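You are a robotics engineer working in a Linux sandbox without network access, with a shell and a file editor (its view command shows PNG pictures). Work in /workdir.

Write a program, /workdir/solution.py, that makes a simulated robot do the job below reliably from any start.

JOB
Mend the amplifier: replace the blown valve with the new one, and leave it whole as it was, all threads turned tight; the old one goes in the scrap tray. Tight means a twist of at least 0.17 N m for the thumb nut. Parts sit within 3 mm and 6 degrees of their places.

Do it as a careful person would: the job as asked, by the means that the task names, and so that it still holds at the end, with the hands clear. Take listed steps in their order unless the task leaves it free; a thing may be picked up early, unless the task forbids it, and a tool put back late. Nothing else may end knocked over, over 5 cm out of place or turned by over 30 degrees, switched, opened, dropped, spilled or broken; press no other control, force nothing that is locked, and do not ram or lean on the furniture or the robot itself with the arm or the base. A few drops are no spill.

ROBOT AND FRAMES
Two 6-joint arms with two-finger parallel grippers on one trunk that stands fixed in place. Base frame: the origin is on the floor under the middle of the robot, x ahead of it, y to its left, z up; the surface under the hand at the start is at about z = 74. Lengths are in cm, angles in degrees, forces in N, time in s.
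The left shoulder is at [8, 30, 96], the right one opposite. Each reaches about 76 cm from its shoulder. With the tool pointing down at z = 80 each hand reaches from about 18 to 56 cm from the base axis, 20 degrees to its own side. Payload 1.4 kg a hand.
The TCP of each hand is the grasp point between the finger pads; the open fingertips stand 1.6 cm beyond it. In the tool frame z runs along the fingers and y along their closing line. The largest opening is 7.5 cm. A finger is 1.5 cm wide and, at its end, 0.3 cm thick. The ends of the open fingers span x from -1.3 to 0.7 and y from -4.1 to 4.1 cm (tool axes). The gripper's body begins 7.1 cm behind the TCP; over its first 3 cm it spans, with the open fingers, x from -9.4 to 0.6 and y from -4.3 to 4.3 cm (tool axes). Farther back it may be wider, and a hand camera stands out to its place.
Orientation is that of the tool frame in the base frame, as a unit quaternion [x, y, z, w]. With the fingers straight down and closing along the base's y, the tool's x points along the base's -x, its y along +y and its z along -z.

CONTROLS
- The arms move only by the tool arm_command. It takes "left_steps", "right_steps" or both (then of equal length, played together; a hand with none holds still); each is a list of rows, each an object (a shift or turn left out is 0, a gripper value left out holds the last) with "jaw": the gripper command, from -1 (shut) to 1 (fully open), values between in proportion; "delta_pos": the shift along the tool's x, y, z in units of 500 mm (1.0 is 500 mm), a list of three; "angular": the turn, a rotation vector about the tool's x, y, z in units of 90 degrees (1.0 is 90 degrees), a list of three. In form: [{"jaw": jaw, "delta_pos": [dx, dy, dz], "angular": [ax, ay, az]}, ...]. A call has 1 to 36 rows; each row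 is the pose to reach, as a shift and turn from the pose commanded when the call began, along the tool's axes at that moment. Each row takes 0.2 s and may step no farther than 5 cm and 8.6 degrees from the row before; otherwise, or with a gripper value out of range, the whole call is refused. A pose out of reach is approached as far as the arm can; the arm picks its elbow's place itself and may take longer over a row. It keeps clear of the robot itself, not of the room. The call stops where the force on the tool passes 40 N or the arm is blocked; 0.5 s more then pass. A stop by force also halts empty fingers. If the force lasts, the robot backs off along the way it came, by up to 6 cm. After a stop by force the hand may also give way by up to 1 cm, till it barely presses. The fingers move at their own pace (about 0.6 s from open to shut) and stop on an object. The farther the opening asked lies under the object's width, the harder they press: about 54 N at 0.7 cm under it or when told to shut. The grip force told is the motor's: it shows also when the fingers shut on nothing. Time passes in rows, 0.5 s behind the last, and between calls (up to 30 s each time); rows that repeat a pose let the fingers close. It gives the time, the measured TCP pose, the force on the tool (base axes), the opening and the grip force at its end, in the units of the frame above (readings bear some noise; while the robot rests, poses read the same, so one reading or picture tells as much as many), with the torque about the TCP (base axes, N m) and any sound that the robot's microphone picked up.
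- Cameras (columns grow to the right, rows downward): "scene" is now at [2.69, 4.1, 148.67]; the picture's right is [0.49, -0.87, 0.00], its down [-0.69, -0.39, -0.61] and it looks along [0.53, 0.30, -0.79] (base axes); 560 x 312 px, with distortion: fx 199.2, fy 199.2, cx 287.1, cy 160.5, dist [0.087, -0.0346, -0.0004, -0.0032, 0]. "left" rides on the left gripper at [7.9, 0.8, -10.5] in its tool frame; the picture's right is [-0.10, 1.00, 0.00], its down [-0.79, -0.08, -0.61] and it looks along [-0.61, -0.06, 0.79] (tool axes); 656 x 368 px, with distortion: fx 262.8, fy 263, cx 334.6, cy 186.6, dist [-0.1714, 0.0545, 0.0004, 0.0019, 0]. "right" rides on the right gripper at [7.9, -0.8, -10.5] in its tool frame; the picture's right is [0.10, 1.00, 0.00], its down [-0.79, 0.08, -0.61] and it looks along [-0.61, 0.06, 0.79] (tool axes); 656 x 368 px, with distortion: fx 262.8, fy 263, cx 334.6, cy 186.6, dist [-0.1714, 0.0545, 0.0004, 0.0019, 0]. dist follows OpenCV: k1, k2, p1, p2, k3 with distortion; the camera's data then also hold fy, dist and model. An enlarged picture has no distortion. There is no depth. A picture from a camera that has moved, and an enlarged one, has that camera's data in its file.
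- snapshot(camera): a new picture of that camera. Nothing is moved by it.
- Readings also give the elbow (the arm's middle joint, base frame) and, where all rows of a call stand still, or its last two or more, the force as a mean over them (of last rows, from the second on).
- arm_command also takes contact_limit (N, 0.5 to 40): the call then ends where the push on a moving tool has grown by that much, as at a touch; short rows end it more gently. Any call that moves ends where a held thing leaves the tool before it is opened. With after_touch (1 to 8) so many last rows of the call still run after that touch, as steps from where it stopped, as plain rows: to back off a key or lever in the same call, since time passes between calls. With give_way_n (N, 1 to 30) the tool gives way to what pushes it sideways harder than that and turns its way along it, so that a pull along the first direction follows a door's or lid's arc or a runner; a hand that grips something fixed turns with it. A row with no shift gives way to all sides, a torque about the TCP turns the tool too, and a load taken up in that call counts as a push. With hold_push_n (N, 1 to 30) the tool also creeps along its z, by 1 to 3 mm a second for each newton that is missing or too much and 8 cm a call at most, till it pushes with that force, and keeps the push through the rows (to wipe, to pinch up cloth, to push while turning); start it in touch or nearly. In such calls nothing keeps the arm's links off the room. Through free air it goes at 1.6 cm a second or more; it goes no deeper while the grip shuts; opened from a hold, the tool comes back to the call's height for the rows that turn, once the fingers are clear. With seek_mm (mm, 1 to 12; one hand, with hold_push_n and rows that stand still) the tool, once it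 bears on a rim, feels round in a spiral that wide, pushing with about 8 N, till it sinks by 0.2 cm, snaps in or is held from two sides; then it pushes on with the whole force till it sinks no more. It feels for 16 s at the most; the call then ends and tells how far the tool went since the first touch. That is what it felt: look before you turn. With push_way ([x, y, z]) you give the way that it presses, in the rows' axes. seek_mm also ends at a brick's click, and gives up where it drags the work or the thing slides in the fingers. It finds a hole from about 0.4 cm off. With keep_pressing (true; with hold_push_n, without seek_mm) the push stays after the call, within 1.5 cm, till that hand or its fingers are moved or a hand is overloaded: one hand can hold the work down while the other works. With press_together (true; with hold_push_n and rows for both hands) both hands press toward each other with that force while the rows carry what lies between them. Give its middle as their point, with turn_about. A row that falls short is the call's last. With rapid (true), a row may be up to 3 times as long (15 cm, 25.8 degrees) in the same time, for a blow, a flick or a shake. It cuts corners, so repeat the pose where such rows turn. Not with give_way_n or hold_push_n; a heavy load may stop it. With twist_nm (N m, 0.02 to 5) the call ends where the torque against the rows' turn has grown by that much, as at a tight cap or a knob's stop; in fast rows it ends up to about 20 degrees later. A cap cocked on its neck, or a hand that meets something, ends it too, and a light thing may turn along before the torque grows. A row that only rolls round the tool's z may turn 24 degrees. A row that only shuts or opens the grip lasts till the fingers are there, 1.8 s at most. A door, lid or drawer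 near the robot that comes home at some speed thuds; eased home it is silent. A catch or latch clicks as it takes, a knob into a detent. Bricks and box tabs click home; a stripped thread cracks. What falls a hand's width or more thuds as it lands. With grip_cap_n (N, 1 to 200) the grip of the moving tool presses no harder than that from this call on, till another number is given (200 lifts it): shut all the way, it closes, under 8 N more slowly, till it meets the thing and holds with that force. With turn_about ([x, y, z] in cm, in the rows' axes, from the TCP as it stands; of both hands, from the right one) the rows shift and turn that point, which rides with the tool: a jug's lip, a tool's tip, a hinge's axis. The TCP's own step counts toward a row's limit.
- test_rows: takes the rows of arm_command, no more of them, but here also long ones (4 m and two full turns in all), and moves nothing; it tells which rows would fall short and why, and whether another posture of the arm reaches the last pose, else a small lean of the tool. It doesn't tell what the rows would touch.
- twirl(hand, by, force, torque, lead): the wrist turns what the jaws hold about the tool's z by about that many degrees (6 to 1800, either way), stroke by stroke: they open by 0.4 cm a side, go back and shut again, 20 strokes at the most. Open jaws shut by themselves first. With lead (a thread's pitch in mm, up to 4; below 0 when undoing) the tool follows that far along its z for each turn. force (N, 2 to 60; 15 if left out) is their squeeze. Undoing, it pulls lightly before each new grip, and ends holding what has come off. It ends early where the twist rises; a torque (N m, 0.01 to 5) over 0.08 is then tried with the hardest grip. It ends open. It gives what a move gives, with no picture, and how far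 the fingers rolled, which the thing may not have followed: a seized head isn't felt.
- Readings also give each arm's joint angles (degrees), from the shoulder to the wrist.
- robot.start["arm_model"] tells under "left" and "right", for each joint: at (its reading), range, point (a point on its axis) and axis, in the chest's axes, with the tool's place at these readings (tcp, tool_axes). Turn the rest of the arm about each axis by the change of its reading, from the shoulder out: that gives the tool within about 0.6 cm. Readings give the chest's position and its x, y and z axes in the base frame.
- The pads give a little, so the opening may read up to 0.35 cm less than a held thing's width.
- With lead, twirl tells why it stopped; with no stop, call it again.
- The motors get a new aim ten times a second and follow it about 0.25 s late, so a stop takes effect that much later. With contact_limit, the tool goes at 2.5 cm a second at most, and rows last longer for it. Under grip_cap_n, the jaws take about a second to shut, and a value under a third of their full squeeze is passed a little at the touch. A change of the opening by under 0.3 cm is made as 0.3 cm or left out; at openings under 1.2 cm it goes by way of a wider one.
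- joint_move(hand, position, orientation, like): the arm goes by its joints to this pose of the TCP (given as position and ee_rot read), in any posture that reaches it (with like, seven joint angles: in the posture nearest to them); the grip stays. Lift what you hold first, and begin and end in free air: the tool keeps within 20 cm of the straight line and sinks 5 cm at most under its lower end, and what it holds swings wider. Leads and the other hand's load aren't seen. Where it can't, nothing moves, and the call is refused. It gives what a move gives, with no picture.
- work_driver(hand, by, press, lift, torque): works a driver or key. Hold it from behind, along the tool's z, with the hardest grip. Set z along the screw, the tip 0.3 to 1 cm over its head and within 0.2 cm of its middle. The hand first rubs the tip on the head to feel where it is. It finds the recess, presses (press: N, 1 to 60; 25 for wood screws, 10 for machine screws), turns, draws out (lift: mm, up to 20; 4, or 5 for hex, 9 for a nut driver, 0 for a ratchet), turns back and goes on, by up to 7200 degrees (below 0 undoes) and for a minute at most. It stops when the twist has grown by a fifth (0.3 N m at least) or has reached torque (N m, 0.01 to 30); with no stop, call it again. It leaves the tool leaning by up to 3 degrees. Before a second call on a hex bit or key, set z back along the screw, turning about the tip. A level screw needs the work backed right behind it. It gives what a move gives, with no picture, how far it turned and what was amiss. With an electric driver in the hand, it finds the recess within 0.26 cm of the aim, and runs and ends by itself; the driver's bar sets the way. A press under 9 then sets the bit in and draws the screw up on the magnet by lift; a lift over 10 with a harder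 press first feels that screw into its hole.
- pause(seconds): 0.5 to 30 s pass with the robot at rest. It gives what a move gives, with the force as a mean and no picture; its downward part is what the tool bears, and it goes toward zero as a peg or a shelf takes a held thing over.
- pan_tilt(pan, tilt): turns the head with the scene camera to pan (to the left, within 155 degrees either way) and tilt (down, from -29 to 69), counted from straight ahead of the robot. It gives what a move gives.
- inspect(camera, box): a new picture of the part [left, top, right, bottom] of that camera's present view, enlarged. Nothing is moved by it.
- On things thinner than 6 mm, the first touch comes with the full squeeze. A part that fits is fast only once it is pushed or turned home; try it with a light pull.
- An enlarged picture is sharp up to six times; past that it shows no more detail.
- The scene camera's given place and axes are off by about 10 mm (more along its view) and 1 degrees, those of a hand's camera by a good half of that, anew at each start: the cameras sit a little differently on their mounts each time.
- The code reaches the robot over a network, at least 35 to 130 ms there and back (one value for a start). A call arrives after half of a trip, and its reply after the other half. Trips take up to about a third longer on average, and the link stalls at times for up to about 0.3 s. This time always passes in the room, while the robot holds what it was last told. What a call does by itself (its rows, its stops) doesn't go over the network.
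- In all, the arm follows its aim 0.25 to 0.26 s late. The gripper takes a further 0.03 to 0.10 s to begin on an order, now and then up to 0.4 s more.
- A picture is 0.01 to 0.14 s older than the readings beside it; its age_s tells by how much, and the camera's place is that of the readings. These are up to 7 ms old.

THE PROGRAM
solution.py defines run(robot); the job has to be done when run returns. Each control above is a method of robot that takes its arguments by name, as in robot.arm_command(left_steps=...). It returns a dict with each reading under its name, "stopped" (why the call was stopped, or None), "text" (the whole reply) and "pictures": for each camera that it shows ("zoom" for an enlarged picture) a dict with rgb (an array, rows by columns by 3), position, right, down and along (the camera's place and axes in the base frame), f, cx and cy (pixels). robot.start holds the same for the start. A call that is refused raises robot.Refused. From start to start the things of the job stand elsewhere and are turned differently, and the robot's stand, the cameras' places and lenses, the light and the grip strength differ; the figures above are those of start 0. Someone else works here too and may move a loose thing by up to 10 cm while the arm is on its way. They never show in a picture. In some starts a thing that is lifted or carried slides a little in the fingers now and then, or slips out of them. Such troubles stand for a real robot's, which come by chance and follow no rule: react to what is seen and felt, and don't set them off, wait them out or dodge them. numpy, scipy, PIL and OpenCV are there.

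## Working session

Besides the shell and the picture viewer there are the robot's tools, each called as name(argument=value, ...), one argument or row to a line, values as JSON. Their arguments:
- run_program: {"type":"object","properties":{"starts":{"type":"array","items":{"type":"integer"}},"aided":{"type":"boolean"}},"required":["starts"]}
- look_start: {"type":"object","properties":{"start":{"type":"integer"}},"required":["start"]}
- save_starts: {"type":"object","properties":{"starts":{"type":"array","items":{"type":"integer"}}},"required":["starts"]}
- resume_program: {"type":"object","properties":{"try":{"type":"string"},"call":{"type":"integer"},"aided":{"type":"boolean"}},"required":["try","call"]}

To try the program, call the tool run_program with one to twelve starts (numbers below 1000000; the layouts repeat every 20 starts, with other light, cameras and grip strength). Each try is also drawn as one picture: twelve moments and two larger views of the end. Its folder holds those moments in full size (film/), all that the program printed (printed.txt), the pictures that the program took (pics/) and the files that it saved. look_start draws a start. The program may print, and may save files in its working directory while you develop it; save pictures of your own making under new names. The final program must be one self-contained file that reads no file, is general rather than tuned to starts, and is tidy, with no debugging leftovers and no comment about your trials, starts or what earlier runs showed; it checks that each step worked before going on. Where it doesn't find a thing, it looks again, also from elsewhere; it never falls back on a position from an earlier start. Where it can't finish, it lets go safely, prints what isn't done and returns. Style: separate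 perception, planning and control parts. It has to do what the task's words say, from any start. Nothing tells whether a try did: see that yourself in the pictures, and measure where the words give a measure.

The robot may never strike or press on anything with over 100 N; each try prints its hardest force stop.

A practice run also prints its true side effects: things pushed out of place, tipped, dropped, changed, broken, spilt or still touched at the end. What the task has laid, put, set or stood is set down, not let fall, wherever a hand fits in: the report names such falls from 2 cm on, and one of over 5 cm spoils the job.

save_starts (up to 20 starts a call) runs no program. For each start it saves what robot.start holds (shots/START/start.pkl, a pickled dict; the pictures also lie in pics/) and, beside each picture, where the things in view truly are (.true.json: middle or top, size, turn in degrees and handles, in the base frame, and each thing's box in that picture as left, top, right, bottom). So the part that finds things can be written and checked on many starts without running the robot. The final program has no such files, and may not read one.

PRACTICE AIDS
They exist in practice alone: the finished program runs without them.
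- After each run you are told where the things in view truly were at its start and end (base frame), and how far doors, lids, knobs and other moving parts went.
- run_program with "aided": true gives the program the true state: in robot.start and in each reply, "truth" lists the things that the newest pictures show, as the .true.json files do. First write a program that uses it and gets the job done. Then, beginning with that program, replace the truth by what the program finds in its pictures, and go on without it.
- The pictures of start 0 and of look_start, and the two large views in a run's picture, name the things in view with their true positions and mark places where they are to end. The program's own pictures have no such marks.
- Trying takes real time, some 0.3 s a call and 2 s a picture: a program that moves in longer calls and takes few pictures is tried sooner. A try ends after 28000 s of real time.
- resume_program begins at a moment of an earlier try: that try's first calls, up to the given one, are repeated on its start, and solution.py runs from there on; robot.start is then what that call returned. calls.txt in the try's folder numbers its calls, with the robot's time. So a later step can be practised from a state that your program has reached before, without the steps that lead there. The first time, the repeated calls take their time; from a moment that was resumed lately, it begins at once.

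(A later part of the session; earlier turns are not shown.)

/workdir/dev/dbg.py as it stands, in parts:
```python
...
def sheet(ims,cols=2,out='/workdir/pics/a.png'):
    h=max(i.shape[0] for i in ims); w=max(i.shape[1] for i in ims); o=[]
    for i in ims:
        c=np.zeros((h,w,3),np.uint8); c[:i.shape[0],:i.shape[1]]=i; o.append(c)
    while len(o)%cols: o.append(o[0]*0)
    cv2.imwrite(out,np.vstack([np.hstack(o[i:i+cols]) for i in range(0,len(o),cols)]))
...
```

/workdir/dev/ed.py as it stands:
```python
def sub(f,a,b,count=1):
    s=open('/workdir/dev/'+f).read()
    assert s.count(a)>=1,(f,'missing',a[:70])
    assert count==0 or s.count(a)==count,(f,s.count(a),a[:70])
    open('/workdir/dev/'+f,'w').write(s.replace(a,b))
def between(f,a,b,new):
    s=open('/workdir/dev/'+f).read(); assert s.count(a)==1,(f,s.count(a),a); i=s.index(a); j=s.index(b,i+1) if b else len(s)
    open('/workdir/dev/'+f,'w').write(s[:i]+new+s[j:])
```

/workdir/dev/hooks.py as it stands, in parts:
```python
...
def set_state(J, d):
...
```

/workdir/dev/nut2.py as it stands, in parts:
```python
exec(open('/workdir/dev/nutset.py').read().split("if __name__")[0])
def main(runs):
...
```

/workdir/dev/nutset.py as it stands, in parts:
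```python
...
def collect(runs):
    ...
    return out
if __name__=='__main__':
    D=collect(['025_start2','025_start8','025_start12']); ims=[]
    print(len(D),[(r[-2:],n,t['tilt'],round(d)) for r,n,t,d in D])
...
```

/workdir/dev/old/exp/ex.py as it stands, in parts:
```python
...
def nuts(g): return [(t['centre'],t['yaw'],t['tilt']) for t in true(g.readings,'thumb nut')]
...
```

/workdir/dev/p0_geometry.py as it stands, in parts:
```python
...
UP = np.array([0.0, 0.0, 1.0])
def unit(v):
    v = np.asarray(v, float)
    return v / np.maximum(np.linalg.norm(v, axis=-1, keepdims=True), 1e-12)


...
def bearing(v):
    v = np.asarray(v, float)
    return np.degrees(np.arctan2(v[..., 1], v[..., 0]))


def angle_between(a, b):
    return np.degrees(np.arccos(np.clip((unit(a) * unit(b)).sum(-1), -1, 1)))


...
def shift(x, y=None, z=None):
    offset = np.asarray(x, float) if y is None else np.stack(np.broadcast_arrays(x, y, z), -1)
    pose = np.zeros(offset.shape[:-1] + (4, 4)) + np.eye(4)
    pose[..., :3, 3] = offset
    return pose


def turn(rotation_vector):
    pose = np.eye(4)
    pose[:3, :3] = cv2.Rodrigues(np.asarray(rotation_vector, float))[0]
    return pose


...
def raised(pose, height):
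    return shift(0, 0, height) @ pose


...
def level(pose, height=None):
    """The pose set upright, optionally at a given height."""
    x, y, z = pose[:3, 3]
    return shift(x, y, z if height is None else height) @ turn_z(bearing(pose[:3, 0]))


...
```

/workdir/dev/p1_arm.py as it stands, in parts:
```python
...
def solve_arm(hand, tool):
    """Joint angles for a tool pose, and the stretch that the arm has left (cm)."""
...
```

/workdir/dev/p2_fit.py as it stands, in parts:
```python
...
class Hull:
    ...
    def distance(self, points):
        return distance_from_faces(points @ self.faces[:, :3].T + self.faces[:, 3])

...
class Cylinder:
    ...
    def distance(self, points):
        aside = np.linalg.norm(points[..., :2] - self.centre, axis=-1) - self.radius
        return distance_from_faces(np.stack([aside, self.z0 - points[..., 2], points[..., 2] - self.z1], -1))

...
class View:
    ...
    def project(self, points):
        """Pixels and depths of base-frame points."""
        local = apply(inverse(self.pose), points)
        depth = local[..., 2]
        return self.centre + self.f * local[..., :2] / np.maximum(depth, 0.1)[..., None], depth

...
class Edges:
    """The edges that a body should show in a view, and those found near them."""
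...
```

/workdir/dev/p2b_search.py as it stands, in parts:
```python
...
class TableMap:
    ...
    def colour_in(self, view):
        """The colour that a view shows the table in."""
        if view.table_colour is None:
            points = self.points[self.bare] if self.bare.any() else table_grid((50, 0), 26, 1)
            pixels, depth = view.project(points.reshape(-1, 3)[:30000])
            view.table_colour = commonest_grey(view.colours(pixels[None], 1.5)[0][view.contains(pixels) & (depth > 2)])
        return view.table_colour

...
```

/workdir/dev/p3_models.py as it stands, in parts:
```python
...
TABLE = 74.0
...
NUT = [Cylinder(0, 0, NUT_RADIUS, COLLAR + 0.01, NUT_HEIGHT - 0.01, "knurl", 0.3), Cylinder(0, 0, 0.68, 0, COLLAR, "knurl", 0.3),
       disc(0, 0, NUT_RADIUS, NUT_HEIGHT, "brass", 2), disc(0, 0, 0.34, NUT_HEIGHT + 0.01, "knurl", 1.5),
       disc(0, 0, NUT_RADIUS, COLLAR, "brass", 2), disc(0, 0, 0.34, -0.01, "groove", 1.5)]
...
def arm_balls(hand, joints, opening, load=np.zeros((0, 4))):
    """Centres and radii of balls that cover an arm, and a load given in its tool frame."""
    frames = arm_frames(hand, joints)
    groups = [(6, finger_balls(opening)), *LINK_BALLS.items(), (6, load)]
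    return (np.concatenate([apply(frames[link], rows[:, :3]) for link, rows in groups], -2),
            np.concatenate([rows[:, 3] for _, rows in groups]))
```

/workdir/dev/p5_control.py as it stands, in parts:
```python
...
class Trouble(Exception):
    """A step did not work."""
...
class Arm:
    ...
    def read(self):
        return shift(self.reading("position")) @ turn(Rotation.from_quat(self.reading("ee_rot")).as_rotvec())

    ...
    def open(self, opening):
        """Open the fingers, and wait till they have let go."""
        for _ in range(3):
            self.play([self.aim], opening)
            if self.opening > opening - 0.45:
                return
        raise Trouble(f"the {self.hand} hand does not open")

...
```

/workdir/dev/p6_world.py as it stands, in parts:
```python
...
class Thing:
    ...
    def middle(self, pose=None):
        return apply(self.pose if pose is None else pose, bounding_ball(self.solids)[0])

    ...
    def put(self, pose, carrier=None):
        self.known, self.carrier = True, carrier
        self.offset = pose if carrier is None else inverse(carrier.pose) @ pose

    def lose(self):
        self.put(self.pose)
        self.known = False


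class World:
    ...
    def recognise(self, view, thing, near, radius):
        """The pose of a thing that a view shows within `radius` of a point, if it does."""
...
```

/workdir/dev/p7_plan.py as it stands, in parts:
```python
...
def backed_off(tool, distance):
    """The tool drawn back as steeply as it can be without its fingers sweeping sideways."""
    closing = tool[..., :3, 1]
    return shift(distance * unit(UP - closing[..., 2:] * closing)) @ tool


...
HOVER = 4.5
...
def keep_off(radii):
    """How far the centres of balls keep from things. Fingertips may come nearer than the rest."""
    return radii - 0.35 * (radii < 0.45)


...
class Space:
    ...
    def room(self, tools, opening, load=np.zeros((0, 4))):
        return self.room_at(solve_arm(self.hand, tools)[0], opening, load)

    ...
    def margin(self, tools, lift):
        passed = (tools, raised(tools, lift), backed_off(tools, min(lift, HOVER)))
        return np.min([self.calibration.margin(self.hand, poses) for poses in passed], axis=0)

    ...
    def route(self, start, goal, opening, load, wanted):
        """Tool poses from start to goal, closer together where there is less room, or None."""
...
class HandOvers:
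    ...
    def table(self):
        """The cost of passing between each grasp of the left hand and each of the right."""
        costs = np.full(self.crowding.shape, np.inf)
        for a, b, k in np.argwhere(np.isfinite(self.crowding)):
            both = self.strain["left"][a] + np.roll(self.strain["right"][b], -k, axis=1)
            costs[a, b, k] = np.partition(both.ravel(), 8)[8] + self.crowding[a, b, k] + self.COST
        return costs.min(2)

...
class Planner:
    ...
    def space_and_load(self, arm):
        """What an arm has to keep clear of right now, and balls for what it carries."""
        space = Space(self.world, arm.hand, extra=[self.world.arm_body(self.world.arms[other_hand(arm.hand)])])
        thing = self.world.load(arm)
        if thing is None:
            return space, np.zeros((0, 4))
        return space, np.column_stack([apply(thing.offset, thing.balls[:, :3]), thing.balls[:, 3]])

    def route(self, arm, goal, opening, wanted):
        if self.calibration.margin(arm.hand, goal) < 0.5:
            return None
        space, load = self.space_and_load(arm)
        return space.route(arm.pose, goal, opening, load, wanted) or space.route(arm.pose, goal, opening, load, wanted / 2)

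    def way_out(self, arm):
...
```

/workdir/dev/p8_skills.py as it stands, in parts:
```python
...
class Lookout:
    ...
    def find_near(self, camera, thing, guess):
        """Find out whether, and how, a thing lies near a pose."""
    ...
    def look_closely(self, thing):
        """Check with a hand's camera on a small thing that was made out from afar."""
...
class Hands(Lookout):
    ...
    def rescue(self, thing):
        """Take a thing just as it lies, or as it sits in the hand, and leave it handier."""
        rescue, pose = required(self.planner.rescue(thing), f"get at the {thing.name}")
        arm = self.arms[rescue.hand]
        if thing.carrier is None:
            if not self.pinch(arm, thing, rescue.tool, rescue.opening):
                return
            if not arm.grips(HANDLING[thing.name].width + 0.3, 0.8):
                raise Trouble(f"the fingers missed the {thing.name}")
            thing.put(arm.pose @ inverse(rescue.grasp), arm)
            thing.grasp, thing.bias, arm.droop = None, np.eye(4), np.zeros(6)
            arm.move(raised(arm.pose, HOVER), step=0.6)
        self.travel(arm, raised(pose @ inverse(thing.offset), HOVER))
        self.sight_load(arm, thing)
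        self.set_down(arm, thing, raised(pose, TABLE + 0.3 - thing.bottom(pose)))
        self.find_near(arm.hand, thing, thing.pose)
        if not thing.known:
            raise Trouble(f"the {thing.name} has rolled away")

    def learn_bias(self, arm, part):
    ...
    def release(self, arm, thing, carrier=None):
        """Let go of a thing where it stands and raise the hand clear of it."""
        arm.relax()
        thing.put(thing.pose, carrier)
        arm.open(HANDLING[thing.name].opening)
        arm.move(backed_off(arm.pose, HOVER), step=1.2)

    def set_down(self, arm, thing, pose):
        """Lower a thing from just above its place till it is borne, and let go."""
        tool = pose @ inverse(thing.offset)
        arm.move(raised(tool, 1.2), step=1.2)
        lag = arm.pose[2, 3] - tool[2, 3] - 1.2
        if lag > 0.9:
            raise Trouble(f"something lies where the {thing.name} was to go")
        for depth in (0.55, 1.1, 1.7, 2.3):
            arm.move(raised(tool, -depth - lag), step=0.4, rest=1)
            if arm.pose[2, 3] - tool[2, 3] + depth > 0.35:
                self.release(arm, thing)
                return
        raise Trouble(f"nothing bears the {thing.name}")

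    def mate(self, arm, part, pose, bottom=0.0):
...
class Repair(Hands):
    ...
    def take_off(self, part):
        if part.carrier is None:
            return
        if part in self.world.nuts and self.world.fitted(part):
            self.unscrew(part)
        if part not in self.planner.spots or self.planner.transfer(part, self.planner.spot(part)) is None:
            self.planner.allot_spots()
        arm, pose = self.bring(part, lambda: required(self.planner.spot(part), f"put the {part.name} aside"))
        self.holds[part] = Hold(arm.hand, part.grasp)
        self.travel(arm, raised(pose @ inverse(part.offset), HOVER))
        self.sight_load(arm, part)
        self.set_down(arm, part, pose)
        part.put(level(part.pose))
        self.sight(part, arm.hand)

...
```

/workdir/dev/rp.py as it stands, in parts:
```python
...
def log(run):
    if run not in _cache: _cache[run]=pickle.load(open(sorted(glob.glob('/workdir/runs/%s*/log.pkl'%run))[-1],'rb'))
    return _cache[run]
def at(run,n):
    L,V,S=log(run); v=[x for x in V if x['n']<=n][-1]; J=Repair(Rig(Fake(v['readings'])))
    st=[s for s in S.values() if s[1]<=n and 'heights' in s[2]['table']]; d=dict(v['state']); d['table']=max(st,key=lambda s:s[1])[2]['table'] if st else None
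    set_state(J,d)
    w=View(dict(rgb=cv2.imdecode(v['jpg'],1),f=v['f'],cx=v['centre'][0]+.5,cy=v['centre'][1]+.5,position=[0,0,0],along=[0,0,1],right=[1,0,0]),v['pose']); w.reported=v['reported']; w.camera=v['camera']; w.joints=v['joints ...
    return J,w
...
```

View /workdir/pics/a.png

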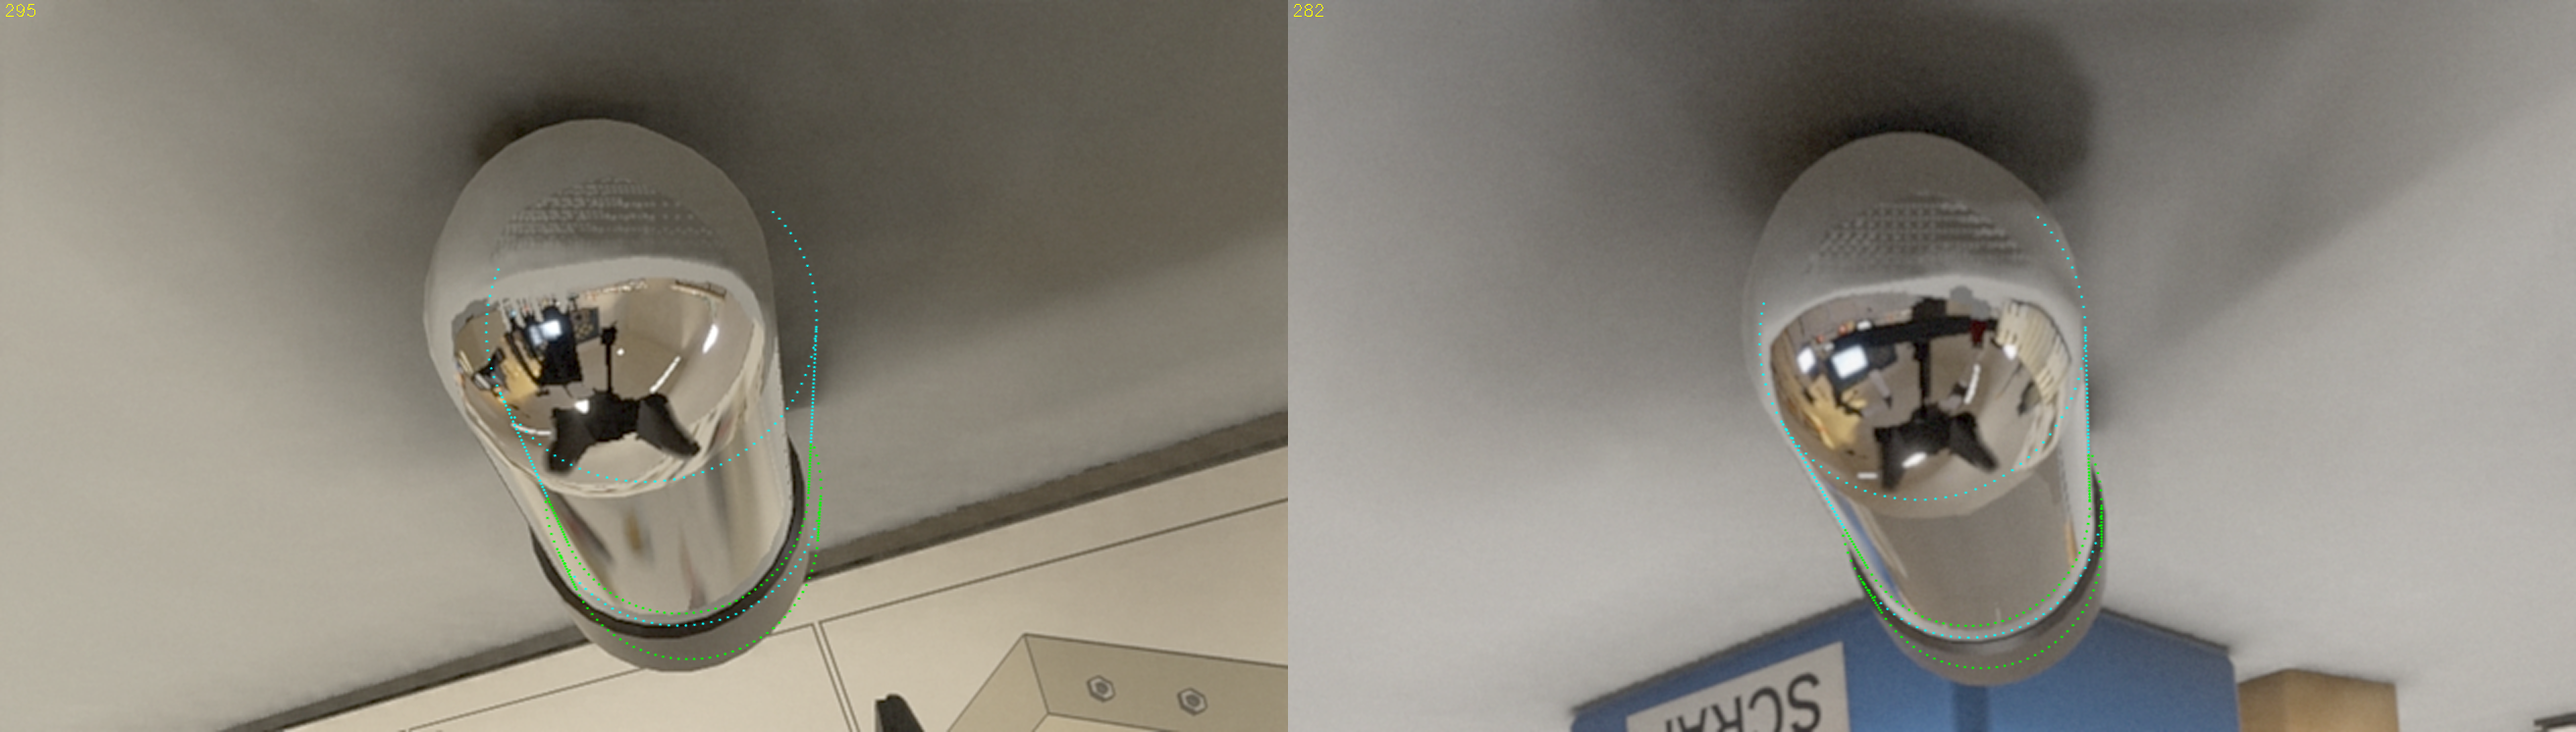

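```bash
cd /workdir/dev; export OMP_NUM_THREADS=1; cat p0_geometry.py | sed -n 1,141p | grep -n "^def \|^class " ; cat > t.py <<'E'
exec(open('/workdir/dev/rp.py').read())
np.set_printoptions(precision=1,suppress=True,linewidth=170)
L,V,S=log('026_start25')
J,w=at('026_start25',255); set_state(J,S[7][2]); W=J.world; P=J.planner
print([ (t.name,t.known, t.middle()) for t in W.things if t.offset is not None])
R,pose=P.rescue(W.new_valve); arm=J.arms[R.hand]; goal=backed_off(R.tool,HOVER)
space,load=P.space_and_load(arm)
print(R.hand,arm.pose[:3,3],J.arms['right'].pose[:3,3],goal[:3,3],'margin',J.calibration.margin(R.hand,goal),'room',space.room(np.array([arm.pose,goal]),max(arm.opening,R.opening)),arm.opening,R.opening)
for op in (7.5,5,4.3):
  for wanted in (2.4,1.2,0.6): print(op,wanted, space.route(arm.pose,goal,op,load,wanted) is not None)
E
python3 t.py
```

```text
22:def unit(v):
27:def wrap(angle, period=360.0):
31:def bearing(v):
36:def angle_between(a, b):
40:def combinations(*values):
45:def shift(x, y=None, z=None):
52:def turn(rotation_vector):
58:def turn_in_plane(angle, first, second):
66:def turn_x(angle):
70:def turn_y(angle):
74:def turn_z(angle):
78:def inverse(pose):
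85:def apply(pose, points):
91:def raised(pose, height):
95:def rotation_of(pose):
99:def to_twist(pose):
103:def from_twist(twist):
107:def frame(origin, z_axis, x_hint):
116:def level(pose, height=None):
122:def gap(a, b):
128:def adjoint(pose):
137:def spread(pose, shifts, turns):
[('amplifier', True, array([47.5, 13. , 82.9])), ('thumb nut', True, array([38.2, -5. , 74.9])), ('thumb nut', True, array([33.1, -1.1, 74.8])), ('guard cage', True, array([31.1, 21.1, 80.4])), ('keeper bar', True, array([42.2, 38.2, 74.3])), ('valve shield', True, array([30.2,  5.1, 78.6])), ('new valve', True, array([71.3,  3.7, 75.5])), ('scrap tray', True, array([ 64.9, -13. ,  75. ])), ('valve stand', True, array([72.4, -5.1, 74.9]))]
left [ 23.3  54.7 102.1] [ 23.2 -54.7 101.9] [70.4  4.7 80.7] margin 3.5157158022701083 room [26.8  0.6] 4.39 4.35
7.5 2.4 True
7.5 1.2 True
7.5 0.6 True
5 2.4 False
5 1.2 False
5 0.6 False
4.3 2.4 True
4.3 1.2 True
4.3 0.6 True
```

```bash
cd /workdir/dev; export OMP_NUM_THREADS=1; cat >> t.py <<'E'
op=4.39
for wanted in (0.5,0.4,0.3): print(op,wanted, space.route(arm.pose,goal,op,load,wanted) is not None)
for g in (goal,raised(goal,2),raised(goal,5),goal@shift(0,0,-3),goal@shift(0,0,-7)):
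    q=solve_arm('left',g)[0]; c,r=arm_balls('left',q,op); d=np.minimum(space.distance(c),c[:,2]-TABLE)-keep_off(r); i=np.argsort(d)[:3]; print(J.calibration.margin('left',g),[(c[k],r[k],d[k].round(1)) for k in i])
E
python3 t.py | tail -8
```

```text
4.39 0.5 True
4.39 0.4 True
4.39 0.3 True
3.5157158022701083 [(array([72.1,  8.9, 89.5]), np.float64(1.8), np.float64(0.6)), (array([57.9, 11.1, 80.9]), np.float64(2.2), np.float64(0.8)), (array([70.4,  9.6, 87.1]), np.float64(1.8), np.float64(1.0))]
2.7640139751369617 [(array([72.1,  8.9, 91.5]), np.float64(1.8), np.float64(0.6)), (array([70.4,  9.6, 89.1]), np.float64(1.8), np.float64(1.0)), (array([70.5,  9.1, 93.8]), np.float64(2.0), np.float64(1.1))]
0.9077449321375539 [(array([71.9,  9. , 94.5]), np.float64(1.8), np.float64(0.6)), (array([70.3,  9.2, 96.8]), np.float64(2.0), np.float64(1.1)), (array([71.3,  9.1, 96.9]), np.float64(1.3), np.float64(1.2))]
14.372999339938822 [(array([55.8, 12.3, 82.8]), np.float64(2.2), np.float64(0.7)), (array([70.1, 10.2, 91.4]), np.float64(1.8), np.float64(1.2)), (array([69.4, 10.3, 93.8]), np.float64(1.3), np.float64(1.9))]
28.121379701015933 [(array([53.1, 13.9, 85.2]), np.float64(2.2), np.float64(-1.2)), (array([67.4, 11.8, 93.8]), np.float64(1.8), np.float64(2.1)), (array([54.6, 13.3, 87.1]), np.float64(1.0), np.float64(2.1))]
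```

```bash
cd /workdir/dev; export OMP_NUM_THREADS=1; cat > e1.py <<'E'
exec(open('ed.py').read())
sub('p7_plan.py','''        return space.route(arm.pose, goal, opening, load, wanted) or space.route(arm.pose, goal, opening, load, wanted / 2)
''','''        routes = (space.route(arm.pose, goal, opening, load, wanted / part) for part in (1, 2, 6))
        return next(filter(None, routes), None)
''')
sub('p8_skills.py','''        self.find_near(arm.hand, thing, thing.pose)
        if not thing.known:
            raise Trouble(f"the {thing.name} has rolled away")
''','''        if len(thing.slopes) > 1:
            self.look_closely(thing)
        if not thing.known:
            raise Trouble(f"the {thing.name} has rolled away")
''')
sub('p8_skills.py','''                self.release(arm, thing)
                return
''','''                self.release(arm, thing)
                thing.come_to_rest()
                return
''')
sub('p8_skills.py','''        part.put(level(part.pose))
''','')
sub('p6_world.py','''    def lose(self):
''','''    def come_to_rest(self):
        """Tip into the nearest of the ways to rest on a table."""
        axis, middle = self.pose[:3, 2], self.middle()
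        tips = self.slopes - angle_between(axis, UP)
        tip = turn(np.radians(tips[np.abs(tips).argmin()]) * unit(np.cross(UP, axis)))
        self.put(shift(middle) @ tip @ shift(-middle) @ self.pose)

    def lose(self):
''')
E
python3 e1.py; sed -n 20,27p p0_geometry.py; sed -n 114,121p p0_geometry.py; grep -n "level(" p*.py; sed -n 1,425p p2_fit.py | sed -n 1,330p
```

```text
def unit(v):
    v = np.asarray(v, float)
    return v / np.maximum(np.linalg.norm(v, axis=-1, keepdims=True), 1e-12)


def wrap(angle, period=360.0):


def level(pose, height=None):
    """The pose set upright, optionally at a given height."""
    x, y, z = pose[:3, 3]
    return shift(x, y, z if height is None else height) @ turn_z(bearing(pose[:3, 0]))


p0_geometry.py:116:def level(pose, height=None):
p4_calib.py:37:        self.amplifier = level(pose, TABLE)


# =============================================================================
# Perception: solids, pictures, and fitting the first to the second
# =============================================================================

COLOURS = {
    "black": (34, 32, 30), "slate": (55, 54, 54), "cream": (160, 148, 116),
    "brass": (135, 97, 27), "brown": (76, 48, 34), "red": (70, 16, 11),
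    "steel": (132, 126, 117), "china": (175, 168, 155), "wood": (169, 130, 81),
    "blue": (46, 74, 120), "glass": (76, 71, 64), "table": (130, 128, 125),
    "knurl": (112, 80, 24), "groove": (58, 50, 42), "maroon": (42, 9, 7),
}


def warmth(rgb):
    """Red against blue, from -1 to 1."""
    return (rgb[..., 0] - rgb[..., 2]) / (rgb[..., 0] + rgb[..., 2] + 12)


def distance_from_faces(heights):
    """Signed distance from a solid, given the heights over its square-set faces."""
    return np.linalg.norm(np.maximum(heights, 0), axis=-1) + np.minimum(heights.max(-1), 0)


class Hull:
    """A convex solid. `weight` is the trust in its edges; at 0 it only hides things."""

    def __init__(self, corners, colour, weight=1.0, bevel=0.0, creases=True):
        self.colour, self.weight, self.bevel, self.creases = colour, weight, bevel, creases
        self.corners = np.array(corners, float)
        hull = ConvexHull(self.corners)
        planes, self.edges = list(hull.equations), []
        for face, neighbours in enumerate(hull.neighbors):
            for other in neighbours[neighbours > face]:
                n1, n2 = hull.equations[face, :3], hull.equations[other, :3]
                if n1 @ n2 < 0.999999:
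                    ends = np.intersect1d(hull.simplices[face], hull.simplices[other])
                    self.edges.append((*self.corners[ends], n1, n2))
                    core = self.corners[ends[0]] - bevel * (n1 + n2)
                    for normal in unit([n1 + n2, 5 * n1 + 2 * n2, 2 * n1 + 5 * n2]) if bevel else ():
                        planes.append(np.r_[normal, -normal @ core - bevel])
        self.planes = np.unique(np.round(planes, 7), axis=0)
        self.faces = np.unique(np.round(hull.equations, 7), axis=0)

    def outline(self, eye, step):
        """Points and tangents on the edges that face the eye, and which are creases."""
        found = []
        for a, b, n1, n2 in self.edges:
            facing = int(n1 @ (eye - a) > 0) + int(n2 @ (eye - a) > 0)
            length = np.linalg.norm(b - a)
            if facing == 0 or (facing == 2 and not self.creases) or length < 0.5 * step:
                continue
            count = max(1, int(length / step))
            tangent = (b - a) / length
            places = self.bevel + (length - 2 * self.bevel) * (np.arange(count) + 0.5) / count
            points = a + np.outer(places, tangent)
            if self.bevel:
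                out = n1 + n2 if facing == 2 else np.cross(tangent, eye - a)
                points = points + self.bevel * (unit(out * (out @ (n1 + n2))) - n1 - n2)
            found.append((points, np.tile(tangent, (count, 1)), np.full(count, facing == 2)))
        return found

    def hit(self, eye, rays):
        """Distance along each ray to the solid, or infinity."""
        height = self.planes[:, :3] @ eye + self.planes[:, 3]
        slope = rays @ self.planes[:, :3].T
        distance = -height / np.where(np.abs(slope) < 1e-9, 1e-9, slope)
        enter = np.where(slope < 0, distance, -np.inf).max(1)
        leave = np.where(slope >= 0, distance, np.inf).min(1)
        return np.where((enter < leave) & (enter > 0), enter, np.inf)

    def distance(self, points):
        return distance_from_faces(points @ self.faces[:, :3].T + self.faces[:, 3])

    def shifted(self, offset):
        return Hull(self.corners + offset, self.colour, self.weight, self.bevel, self.creases)


class Cylinder:
    """A round solid along z."""

    def __init__(self, x, y, radius, z0, z1, colour, weight=1.0):
        self.centre, self.radius, self.z0, self.z1 = np.array([x, y], float), radius, z0, z1
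        self.colour, self.weight = colour, weight
        self.corners = np.array([[x + radius * np.cos(a), y + radius * np.sin(a), z]
                                 for a in np.arange(12) * np.pi / 6 for z in (z0, z1)])

    def outline(self, eye, step):
        found = []
        away = eye[:2] - self.centre
        count = max(10, int(2 * np.pi * self.radius / step))
        angles = np.arange(count) * 2 * np.pi / count
        out = np.column_stack([np.cos(angles), np.sin(angles)])
        near = out @ away > self.radius
        for z, face_seen in ((self.z0, eye[2] < self.z0), (self.z1, eye[2] > self.z1)):
            keep = near | face_seen
            if self.z1 - self.z0 < 0.02 and not face_seen:
                continue
            points = np.column_stack([self.centre + self.radius * out, np.full(count, z)])
            tangents = np.column_stack([-out[:, 1], out[:, 0], np.zeros(count)])
            crease = near & face_seen & (self.z1 - self.z0 >= 0.02)
            found.append((points[keep], tangents[keep], crease[keep]))
        count = int((self.z1 - self.z0) / step + 0.5)
        if count and np.linalg.norm(away) > self.radius:
            heights = self.z0 + (self.z1 - self.z0) * (np.arange(count) + 0.5) / count
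            for side in (-1, 1):
                a = np.arctan2(away[1], away[0]) + side * np.arccos(self.radius / np.linalg.norm(away))
                foot = self.centre + self.radius * np.array([np.cos(a), np.sin(a)])
                found.append((np.column_stack([np.tile(foot, (count, 1)), heights]),
                              np.tile(UP, (count, 1)), np.zeros(count, bool)))
        return found

    def hit(self, eye, rays):
        away = eye[:2] - self.centre
        a = np.maximum((rays[:, :2] ** 2).sum(1), 1e-12)
        b = rays[:, :2] @ away
        square = b * b - a * (away @ away - self.radius ** 2)
        root = np.sqrt(np.maximum(square, 0))
        rise = np.where(np.abs(rays[:, 2]) < 1e-9, 1e-9, rays[:, 2])
        t0, t1 = (self.z0 - eye[2]) / rise, (self.z1 - eye[2]) / rise
        enter = np.maximum((-b - root) / a, np.minimum(t0, t1))
        leave = np.minimum((-b + root) / a, np.maximum(t0, t1))
        return np.where((square > 0) & (enter < leave) & (enter > 0), enter, np.inf)

    def distance(self, points):
        aside = np.linalg.norm(points[..., :2] - self.centre, axis=-1) - self.radius
        return distance_from_faces(np.stack([aside, self.z0 - points[..., 2], points[..., 2] - self.z1], -1))

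    def shifted(self, offset):
        return Cylinder(*(self.centre + offset[:2]), self.radius, self.z0 + offset[2], self.z1 + offset[2],
                        self.colour, self.weight)


class Balls:
    """Balls that together cover something. They hide things but have no edges."""

    colour, weight = "black", 0

    def __init__(self, centres, radii):
        self.corners, self.radii = centres, radii

    def hit(self, eye, rays):
        along = unit(rays) @ (self.corners - eye).T
        through = (((self.corners - eye) ** 2).sum(1) - along ** 2 < self.radii ** 2) & (along > 0)
        return np.where(through, along - self.radii, np.inf).min(1) / np.linalg.norm(rays, axis=1)

    def distance(self, points):
        return (cdist(points, self.corners) - self.radii).min(1)


def box(xs, ys, zs, colour, weight=1.0, bevel=0.0, creases=True):
    return Hull(list(itertools.product(xs, ys, zs)), colour, weight, bevel, creases)


def disc(x, y, radius, z, colour, weight=1.0):
    """A round mark or the mouth of a hole in a face at height z."""
    return Cylinder(x, y, radius, z - 0.005, z + 0.005, colour, weight)


def corners_of(solids):
    return np.vstack([solid.corners for solid in solids])


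def bounding_ball(solids):
    corners = corners_of(solids)
    middle = (corners.min(0) + corners.max(0)) / 2
    return middle, 1.25 * np.linalg.norm(corners - middle, axis=1).max()


def camera_pose(picture):
    """The camera's pose as the robot reports it: x right, y down, z along."""
    return frame(picture["position"], picture["along"], picture["right"])


class View:
    """A picture without distortion and the pose that its camera is believed to have."""

    def __init__(self, picture, pose=None):
        self.rgb = np.asarray(picture["rgb"], np.float32)
        self.f = float(picture["f"])
        self.centre = np.array([picture["cx"], picture["cy"]], float) - 0.5
        self.size = np.array(self.rgb.shape[1::-1])
        self.reported = camera_pose(picture)
        self.pose = self.reported if pose is None else pose
        self.table_colour, self._blurred = None, {}

    def blurred(self, sigma):
        if sigma not in self._blurred:
            self._blurred[sigma] = cv2.GaussianBlur(self.rgb, (0, 0), sigma)
        return self._blurred[sigma]

    def without_glare(self):
        """The same view, with what is blinding white painted as brass."""
        dulled = copy.copy(self)
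        glare = np.clip((self.rgb[..., 1:2] - 185) / 30, 0, 1) * np.clip((self.rgb[..., :1] - 215) / 25, 0, 1)
        dulled.rgb, dulled._blurred = self.rgb + glare * (1.3 * np.float32(COLOURS["brass"]) - self.rgb), {}
        return dulled

    def project(self, points):
        """Pixels and depths of base-frame points."""
        local = apply(inverse(self.pose), points)
        depth = local[..., 2]
        return self.centre + self.f * local[..., :2] / np.maximum(depth, 0.1)[..., None], depth

    def rays(self, pixels):
        """Base-frame directions through pixels, each of depth 1."""
        flat = (np.asarray(pixels, float) - self.centre) / self.f
        return np.concatenate([flat, np.ones_like(flat[..., :1])], -1) @ self.pose[:3, :3].T

    def on_plane(self, pixels, height):
        """Where the rays through pixels meet a level plane."""
        rays, eye = self.rays(pixels), self.pose[:3, 3]
        return eye + rays * ((height - eye[2]) / np.minimum(rays[..., 2:], -1e-3))

    def contains(self, pixels, margin=0):
        return ((pixels >= margin) & (pixels <= self.size - 1 - margin)).all(-1)

    def colours(self, pixels, sigma=0.7):
        """Colours at a two-dimensional array of pixels."""
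        pixels = pixels.astype(np.float32)
        return cv2.remap(self.blurred(sigma), pixels[..., 0], pixels[..., 1], cv2.INTER_LINEAR,
                         borderMode=cv2.BORDER_REPLICATE)

    def cast(self, pixels, bodies):
        """Depth and colour name of what the (pose, solids) pairs show at pixels."""
        rays = self.rays(pixels)
        depth, names = np.full(len(rays), np.inf), np.full(len(rays), "table", dtype=object)
        for pose, solids in bodies:
            eye, local = apply(inverse(pose), self.pose[:3, 3]), rays @ pose[:3, :3]
            middle, radius = bounding_ball(solids)
            near = np.flatnonzero(np.linalg.norm(np.cross(unit(local), middle - eye), axis=1) < radius)
            for solid in solids if len(near) else ():
                distance = solid.hit(eye, local[near])
                nearer = distance < depth[near]
                depth[near[nearer]], names[near[nearer]] = distance[nearer], solid.colour
        return depth, names


class Edges:
    """The edges that a body should show in a view, and those found near them."""

    PEAKS = 4

    def __init__(self, view, pose, solids, others, spacing):
        self.view = view
        eye = apply(inverse(pose), view.pose[:3, 3])
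        points, tangents, weights = [np.zeros((0, 3))], [np.zeros((0, 3))], [np.zeros(0)]
        owners, creases = [], [np.zeros(0, bool)]
        for solid in solids:
            step = spacing * np.linalg.norm(solid.corners.mean(0) - eye) / view.f
            for p, t, crease in solid.outline(eye, step) if solid.weight else ():
                points.append(p)
                tangents.append(t)
                creases.append(crease)
                weights.append(solid.weight * np.where(crease, 0.4, 1.0))
                owners += [solid] * len(p)
        points, tangents, weights, creases = map(np.concatenate, (points, tangents, weights, creases))
        pixels, depth = view.project(apply(pose, points))
        along = view.project(apply(pose, points + 0.01 * tangents))[0] - pixels
        normals = unit(along[:, ::-1] * [1, -1])
        keep = np.flatnonzero((depth > 2) & view.contains(pixels, 3))
        bodies = [(pose, solids)] + list(others)
        sides = [view.cast(pixels[keep] + s * 1.3 * normals[keep], bodies) for s in (-1, 1)]
        (depth0, names0), (depth1, names1) = sides
        slack = 0.15 + 5 * depth[keep] / view.f
        seen = view.cast(pixels[keep], bodies)[0] > depth[keep] - 0.04 - 0.15 * slack
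        own = np.array([owners[i].colour for i in keep], dtype=object)
        seen &= ((names0 == own) | (depth0 > depth[keep] - slack))
        seen &= ((names1 == own) | (depth1 > depth[keep] - slack))
        seen &= (names0 == own) | (names1 == own)
        flush = np.maximum(depth0, depth1) < depth[keep] + slack
        seen &= (names0 != names1) | creases[keep] | ~flush
        keep = keep[seen]
        before, after = (np.array([COLOURS[n] for n in names[seen]], float).reshape(-1, 3)
                         for names in (names0, names1))
        self.points, self.pixels, self.normals = points[keep], pixels[keep], normals[keep]
        self.owners = [owners[i] for i in keep]
        self.own_side = np.where((names1 == own)[seen], 1, -1)
        self.own_warmth = warmth(np.where(self.own_side[:, None] > 0, after, before))
        self.signed = np.abs(np.log(after / before)).max(1, initial=0) > 0.8
        self.contrast = unit(after - before)
        hue = after / after.mean(1, keepdims=True) - before / before.mean(1, keepdims=True)
        self.hue = unit(hue) * (np.linalg.norm(hue, axis=1, keepdims=True) > 0.4)
        self.weights = weights[keep] * np.where((after == before).all(1) & ~creases[keep], 0.5, 1.0)
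        to_camera = inverse(view.pose) @ pose
        local = apply(to_camera, self.points)
        pull = np.column_stack([self.normals, -(self.normals * local[:, :2]).sum(1) / local[:, 2]])
        pull = view.f * pull / local[:, 2:] @ to_camera[:3, :3]
        self.jacobian = np.hstack([pull, np.cross(self.points, pull)])

    def search(self, reach, step):
        """Find the likeliest colour steps within `reach` pixels across each edge."""
        count = int(np.ceil(reach / step)) + 2
        offsets = np.arange(-count, count + 1) * step
        lines = self.pixels[:, None] + offsets[None, :, None] * self.normals[:, None]
        along = (self.normals[:, ::-1] * [1, -1])[:, None]
        sigma = round(0.6 * step, 1)
        colours = sum(self.view.colours(lines + k * step * along, sigma) for k in (-2, -1, 0, 1, 2)) / 5
        slope = colours[:, 2:] - colours[:, :-2]
        expected = np.maximum(np.einsum("nkc,nc->nk", slope, self.contrast), 1.3 * np.einsum("nkc,nc->nk", slope, self.hue))
        strength = np.where(self.signed[:, None], expected, np.linalg.norm(slope, axis=2))
        strength = strength * self.view.contains(lines[:, 1:-1], 1)
        left, middle, right = strength[:, :-2], strength[:, 1:-1], strength[:, 2:]
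        relative = np.maximum(middle, 0) / (colours[:, 2:-2].mean(2) + 30)
        quality = np.where((middle > left) & (middle >= right), relative ** 2 / (relative ** 2 + 0.04), 0)
        tint = warmth(np.where(self.own_side[:, None, None] > 0, colours[:, 4:], colours[:, :-4]))
        quality *= 0.25 + 0.75 * np.exp(-0.5 * ((tint - self.own_warmth[:, None] - 0.03) / 0.22) ** 4)
        fine = 0.5 * (left - right) / np.minimum(left - 2 * middle + right, -1e-6)
        best = np.argsort(-quality, axis=1)[:, :self.PEAKS]
        places = offsets[2:-2] + step * np.clip(fine, -0.5, 0.5)
        self.places = np.take_along_axis(places, best, 1)
        self.quality = np.take_along_axis(quality, best, 1)


class Fit:
    """A body's fitted pose, its base-frame covariance, and how well pictures bear it out."""

    def __init__(self, pose, covariance=None, support=0.0, amount=0.0, score=-np.inf):
        self.pose, self.covariance = pose, covariance
        self.support, self.amount, self.score = support, amount, score


class EdgeMatch:
    """The linearised problem of laying predicted edges on found ones."""

    FLOOR = 0.12
    SHARED = 0.15

    def __init__(self, edges, scales, prior, offset):
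```

```bash
cd /workdir/dev; export OMP_NUM_THREADS=1; sed -n 330,425p p2_fit.py; cat > t.py <<'E'
exec(open('/workdir/dev/nutset.py').read().split("if __name__")[0])
D=collect(['025_start2','025_start8','025_start12']); ims=[]
for r,n,t,d in D:
    if t['tilt']!=90 and not (r[-1]=='2' and n in(112,126)): continue
    J,w=at(r,n); px,dep=w.project(np.array(t['centre']))
    h=3*w.f/d
    im=cv2.getRectSubPix(w.rgb.astype(np.uint8),(int(2*h),int(2*h)),tuple(px)); im=cv2.resize((255*(im/255)**0.8).astype(np.uint8)[...,::-1],(300,300),interpolation=cv2.INTER_AREA); cv2.putText(im,'%s %d t%d y%d d%d'%(r[9:],n,t['tilt'],t['yaw'],d),(2,12),0,0.42,(255,0,0),1); ims.append(im)
print(len(ims)); sheet(ims[:15],5)
E
python3 t.py
```

```text
    def __init__(self, edges, scales, prior, offset):
        self.jacobian = np.vstack([e.jacobian / s for e, s in zip(edges, scales)])
        self.places = np.vstack([e.places / s for e, s in zip(edges, scales)])
        self.quality = np.vstack([e.quality for e in edges])
        self.weights = np.concatenate([e.weights for e in edges])
        self.prior, self.stiffness, self.offset = prior, np.linalg.inv(prior), offset

    def match(self, twist, sigma):
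        miss = self.places - (self.jacobian @ twist)[:, None]
        return self.quality * np.exp(-0.5 * (miss / sigma) ** 2)

    def score(self, twist):
        total = twist + self.offset
        seen = self.weights @ np.log((self.FLOOR + self.match(twist, 1.0).max(1)) / (self.FLOOR + 0.2))
        return self.SHARED * seen - 0.5 * total @ self.stiffness @ total

    def refine(self, twist, sigmas):
        for sigma in sigmas:
            match = self.match(twist, sigma) ** 1.5
            share = match / (self.FLOOR + match.sum(1, keepdims=True))
            weighted = self.jacobian.T * (self.SHARED * self.weights / min(sigma, 0.6) ** 2)
            self.information = (weighted * share.sum(1)) @ self.jacobian
            twist = np.linalg.solve(self.information + self.stiffness,
                                    weighted @ (share * self.places).sum(1) - self.stiffness @ self.offset)
        return twist

    def result(self, pose, twist):
        amount = self.weights @ (self.match(twist, 1.2).max(1) > 0.15)
        posterior = adjoint(pose) @ np.linalg.inv(self.information + self.stiffness) @ adjoint(pose).T
        return Fit(pose, posterior, amount / self.weights.sum(), amount, self.score(twist))

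    def distinct(self, twists, count):
        chosen = []
        for twist in twists:
            if all(np.abs(self.jacobian @ (twist - other)).mean() > 1.2 for other in chosen):
                chosen.append(twist)
            if len(chosen) == count:
                break
        return chosen

    def candidates(self, count=3000):
        """A few different twists that score well, the best first."""
        random = np.random.default_rng(0)
        draws = random.standard_normal((count, 6)) @ np.linalg.cholesky(self.prior).T - self.offset
        draws[0] = 0
        grid = np.arange(-40, 41)
        near = self.quality[:, :, None] * np.exp(-0.5 * ((self.places[:, :, None] - grid) / 2.0) ** 2)
        table = (np.log(self.FLOOR + near.max(1)) * self.weights[:, None]).astype(np.float32)
        moves = (draws @ self.jacobian.T).astype(np.float32)
        scores = table[np.arange(len(table)), np.clip(np.rint(moves), -40, 40).astype(int) + 40].sum(1)
        guesses = self.distinct(draws[np.argsort(-scores)[:400]], 14)
        refined = [self.refine(guess, (3, 2.5, 2, 2, 1.5, 1.2, 1)) for guess in guesses]
        return self.distinct(sorted(refined, key=self.score, reverse=True), 4)


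def fit_body(views, pose, solids, covariance, others=(), spacing=6, enough=0.85):
    """Move a body from `pose`, within a base-frame covariance, onto its edges in the views."""
    prior = adjoint(inverse(pose)) @ covariance @ adjoint(inverse(pose)).T + 1e-10 * np.eye(6)

    def pose_problem(current, limit):
        edges = [Edges(view, current, solids, others, spacing * (1 if limit < 10 else 1.4)) for view in views]
        edges = [e for e in edges if len(e.points) >= 6]
        if not edges:
            return None, 0
        reaches = [3 * np.sqrt(np.percentile(((e.jacobian @ prior) * e.jacobian).sum(1), 80)) + 3
                   for e in edges]
        reaches = [max(4.0, min(r, limit * r / max(reaches))) for r in reaches]
        scales = [max(1.0, r / 24) for r in reaches]
        for e, reach, scale in zip(edges, reaches, scales):
            e.search(reach, scale)
        return EdgeMatch(edges, scales, prior, to_twist(inverse(pose) @ current)), max(reaches)

    def settle(current, reach):
        for _ in range(7):
            problem, reach = pose_problem(current, reach / 2.2)
            if problem is None:
                return Fit(pose)
            if reach > 4:
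                schedules = ((5, 4, 3, 2.5, 2, 1.5, 1.2, 1, 1), (2, 1.5, 1.2, 1, 1), (1, 1, 1))
            else:
                schedules = ((1.5, 1.2, 1, 0.8, 0.8, 0.8),)
            twist = max((problem.refine(np.zeros(6), s) for s in schedules), key=problem.score)
            current = current @ from_twist(twist)
            if reach <= 4 and np.abs(problem.jacobian @ twist).mean() < 0.3:
                break
        return problem.result(current, twist)

    best = Fit(pose)
    first, first_reach = pose_problem(pose, np.inf)
    for guess in first.candidates() if first else ():
        fit = settle(pose @ from_twist(guess), first_reach)
        if fit.score > best.score:
            best = fit
        if best.support >= enough:
            break
    return best
16
```

View /workdir/pics/a.png

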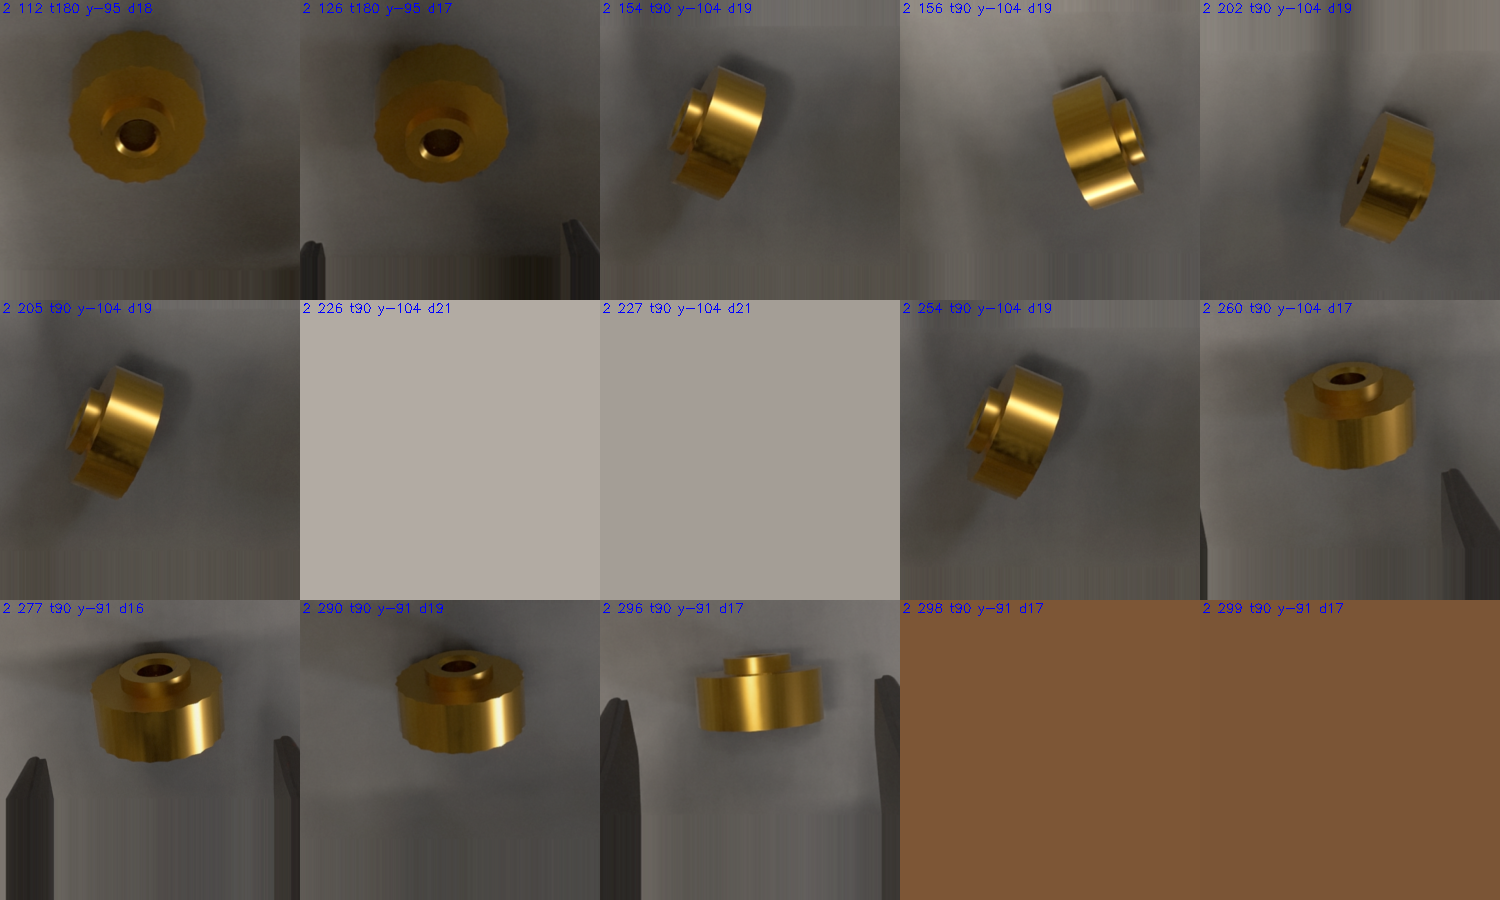

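```bash
cd /workdir/dev; export OMP_NUM_THREADS=1; cat dbg.py | head -30; cat > t.py <<'E'
exec(open('/workdir/dev/nutset.py').read().split("if __name__")[0])
def main():
  D=collect(['025_start2']); ims=[]
  for r,n,t,d in D:
    if n not in (154,156,202,260,296,112): continue
    J,w=at(r,n); W=J.world; nut=W.nuts[0]; c=np.array(t['centre']); nut.lose(); fits=[]; f0=W.fit_resting
    def fr(*a): f=f0(*a); fits.append(f); return f
    W.fit_resting=fr; W.recognise(w,nut,c,2.5)
    print(n,[(round(angle_between(f.pose[:3,2],UP)),round(bearing(f.pose[:3,2])),round(f.support,2)) for f in fits], W.table.colour_in(w))
    fs=[f for f in fits if abs(f.pose[2,2])<.5]
    im=(255*(w.rgb/255)**.8).astype(np.uint8)[...,::-1].copy()
    for f,col in zip(fs,((255,0,0),(0,0,255))):
        e=Edges(w,f.pose,NUT,[],3)
        for p in e.pixels: cv2.circle(im,tuple(int(v) for v in p),1,col,-1)
    px,dep=w.project(c); h=3*w.f/d
    ims.append(cv2.resize(cv2.getRectSubPix(im,(int(2*h),int(2*h)),tuple(px)),(500,500)))
  sheet(ims,3)
main()
E
python3 t.py
```

```text
import pickle,glob,os,sys,time
np.set_printoptions(precision=2,suppress=True,linewidth=170)
def overlay(view,bodies,others=(),scale=2,gamma=0.6,spacing=4,crop=None,text=None,flip=False):
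    im=(255*(np.clip(view.rgb,0,255)/255)**gamma).astype(np.uint8)[...,::-1]
    im=np.ascontiguousarray(cv2.resize(im,None,fx=scale,fy=scale,interpolation=cv2.INTER_CUBIC))
    for k,(p,s) in enumerate(bodies):
        e=Edges(view,p,s,list(others)+[b for j,b in enumerate(bodies) if j!=k],spacing)
        for q,sg in zip(e.pixels,e.signed):
            cv2.circle(im,tuple(np.rint(((q+.5)*scale-.5)*16).astype(int).tolist()),10,(0,255,0) if sg else (255,255,0),-1,cv2.LINE_AA,4)
    if crop is not None: im=np.ascontiguousarray(im[int(crop[1]*scale):int(crop[3]*scale),int(crop[0]*scale):int(crop[2]*scale)])
    if flip: im=np.ascontiguousarray(im[::-1,::-1])
    if text: cv2.putText(im,text,(4,16),0,0.55,(0,255,255),1)
    return im
def sheet(ims,cols=2,out='/workdir/pics/a.png'):
    h=max(i.shape[0] for i in ims); w=max(i.shape[1] for i in ims); o=[]
    for i in ims:
        c=np.zeros((h,w,3),np.uint8); c[:i.shape[0],:i.shape[1]]=i; o.append(c)
    while len(o)%cols: o.append(o[0]*0)
    cv2.imwrite(out,np.vstack([np.hstack(o[i:i+cols]) for i in range(0,len(o),cols)]))
def tw(T):
    t=to_twist(T); return np.r_[t[:3],np.degrees(t[3:])]
def true(r,name): return [t for t in r.get('truth',[]) if t['name']==name and 'centre' in t]
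def true_amp(r):
    c=true(r,'guard cage')[0]; a=true(r,'valve amplifier')[0]
    return shift(c['centre'][0],c['centre'][1],74)@turn_z(c['yaw'])
112 [] [114.69 108.54 101.32]
154 [(0, 6, np.float64(0.17)), (89, 165, np.float64(0.29)), (89, -11, np.float64(0.31)), (180, 175, np.float64(0.14))] [58.81 55.44 50.96]
156 [(0, 71, np.float64(0.2)), (90, -15, np.float64(0.33)), (90, -174, np.float64(0.2)), (180, -142, np.float64(0.17))] [75.32 71.59 67.26]
202 [(0, 24, np.float64(0.16)), (90, 166, np.float64(0.24)), (90, -10, np.float64(0.14)), (180, 3, np.float64(0.12))] [64.57 61.65 58.23]
260 [(90, -14, np.float64(0.71)), (90, 166, np.float64(0.71))] [106.42 101.08  94.86]
296 [(0, 17, np.float64(0.14)), (90, -1, np.float64(0.44)), (93, 179, np.float64(0.47)), (180, 24, np.float64(0.13))] [93.2  89.15 85.67]
```

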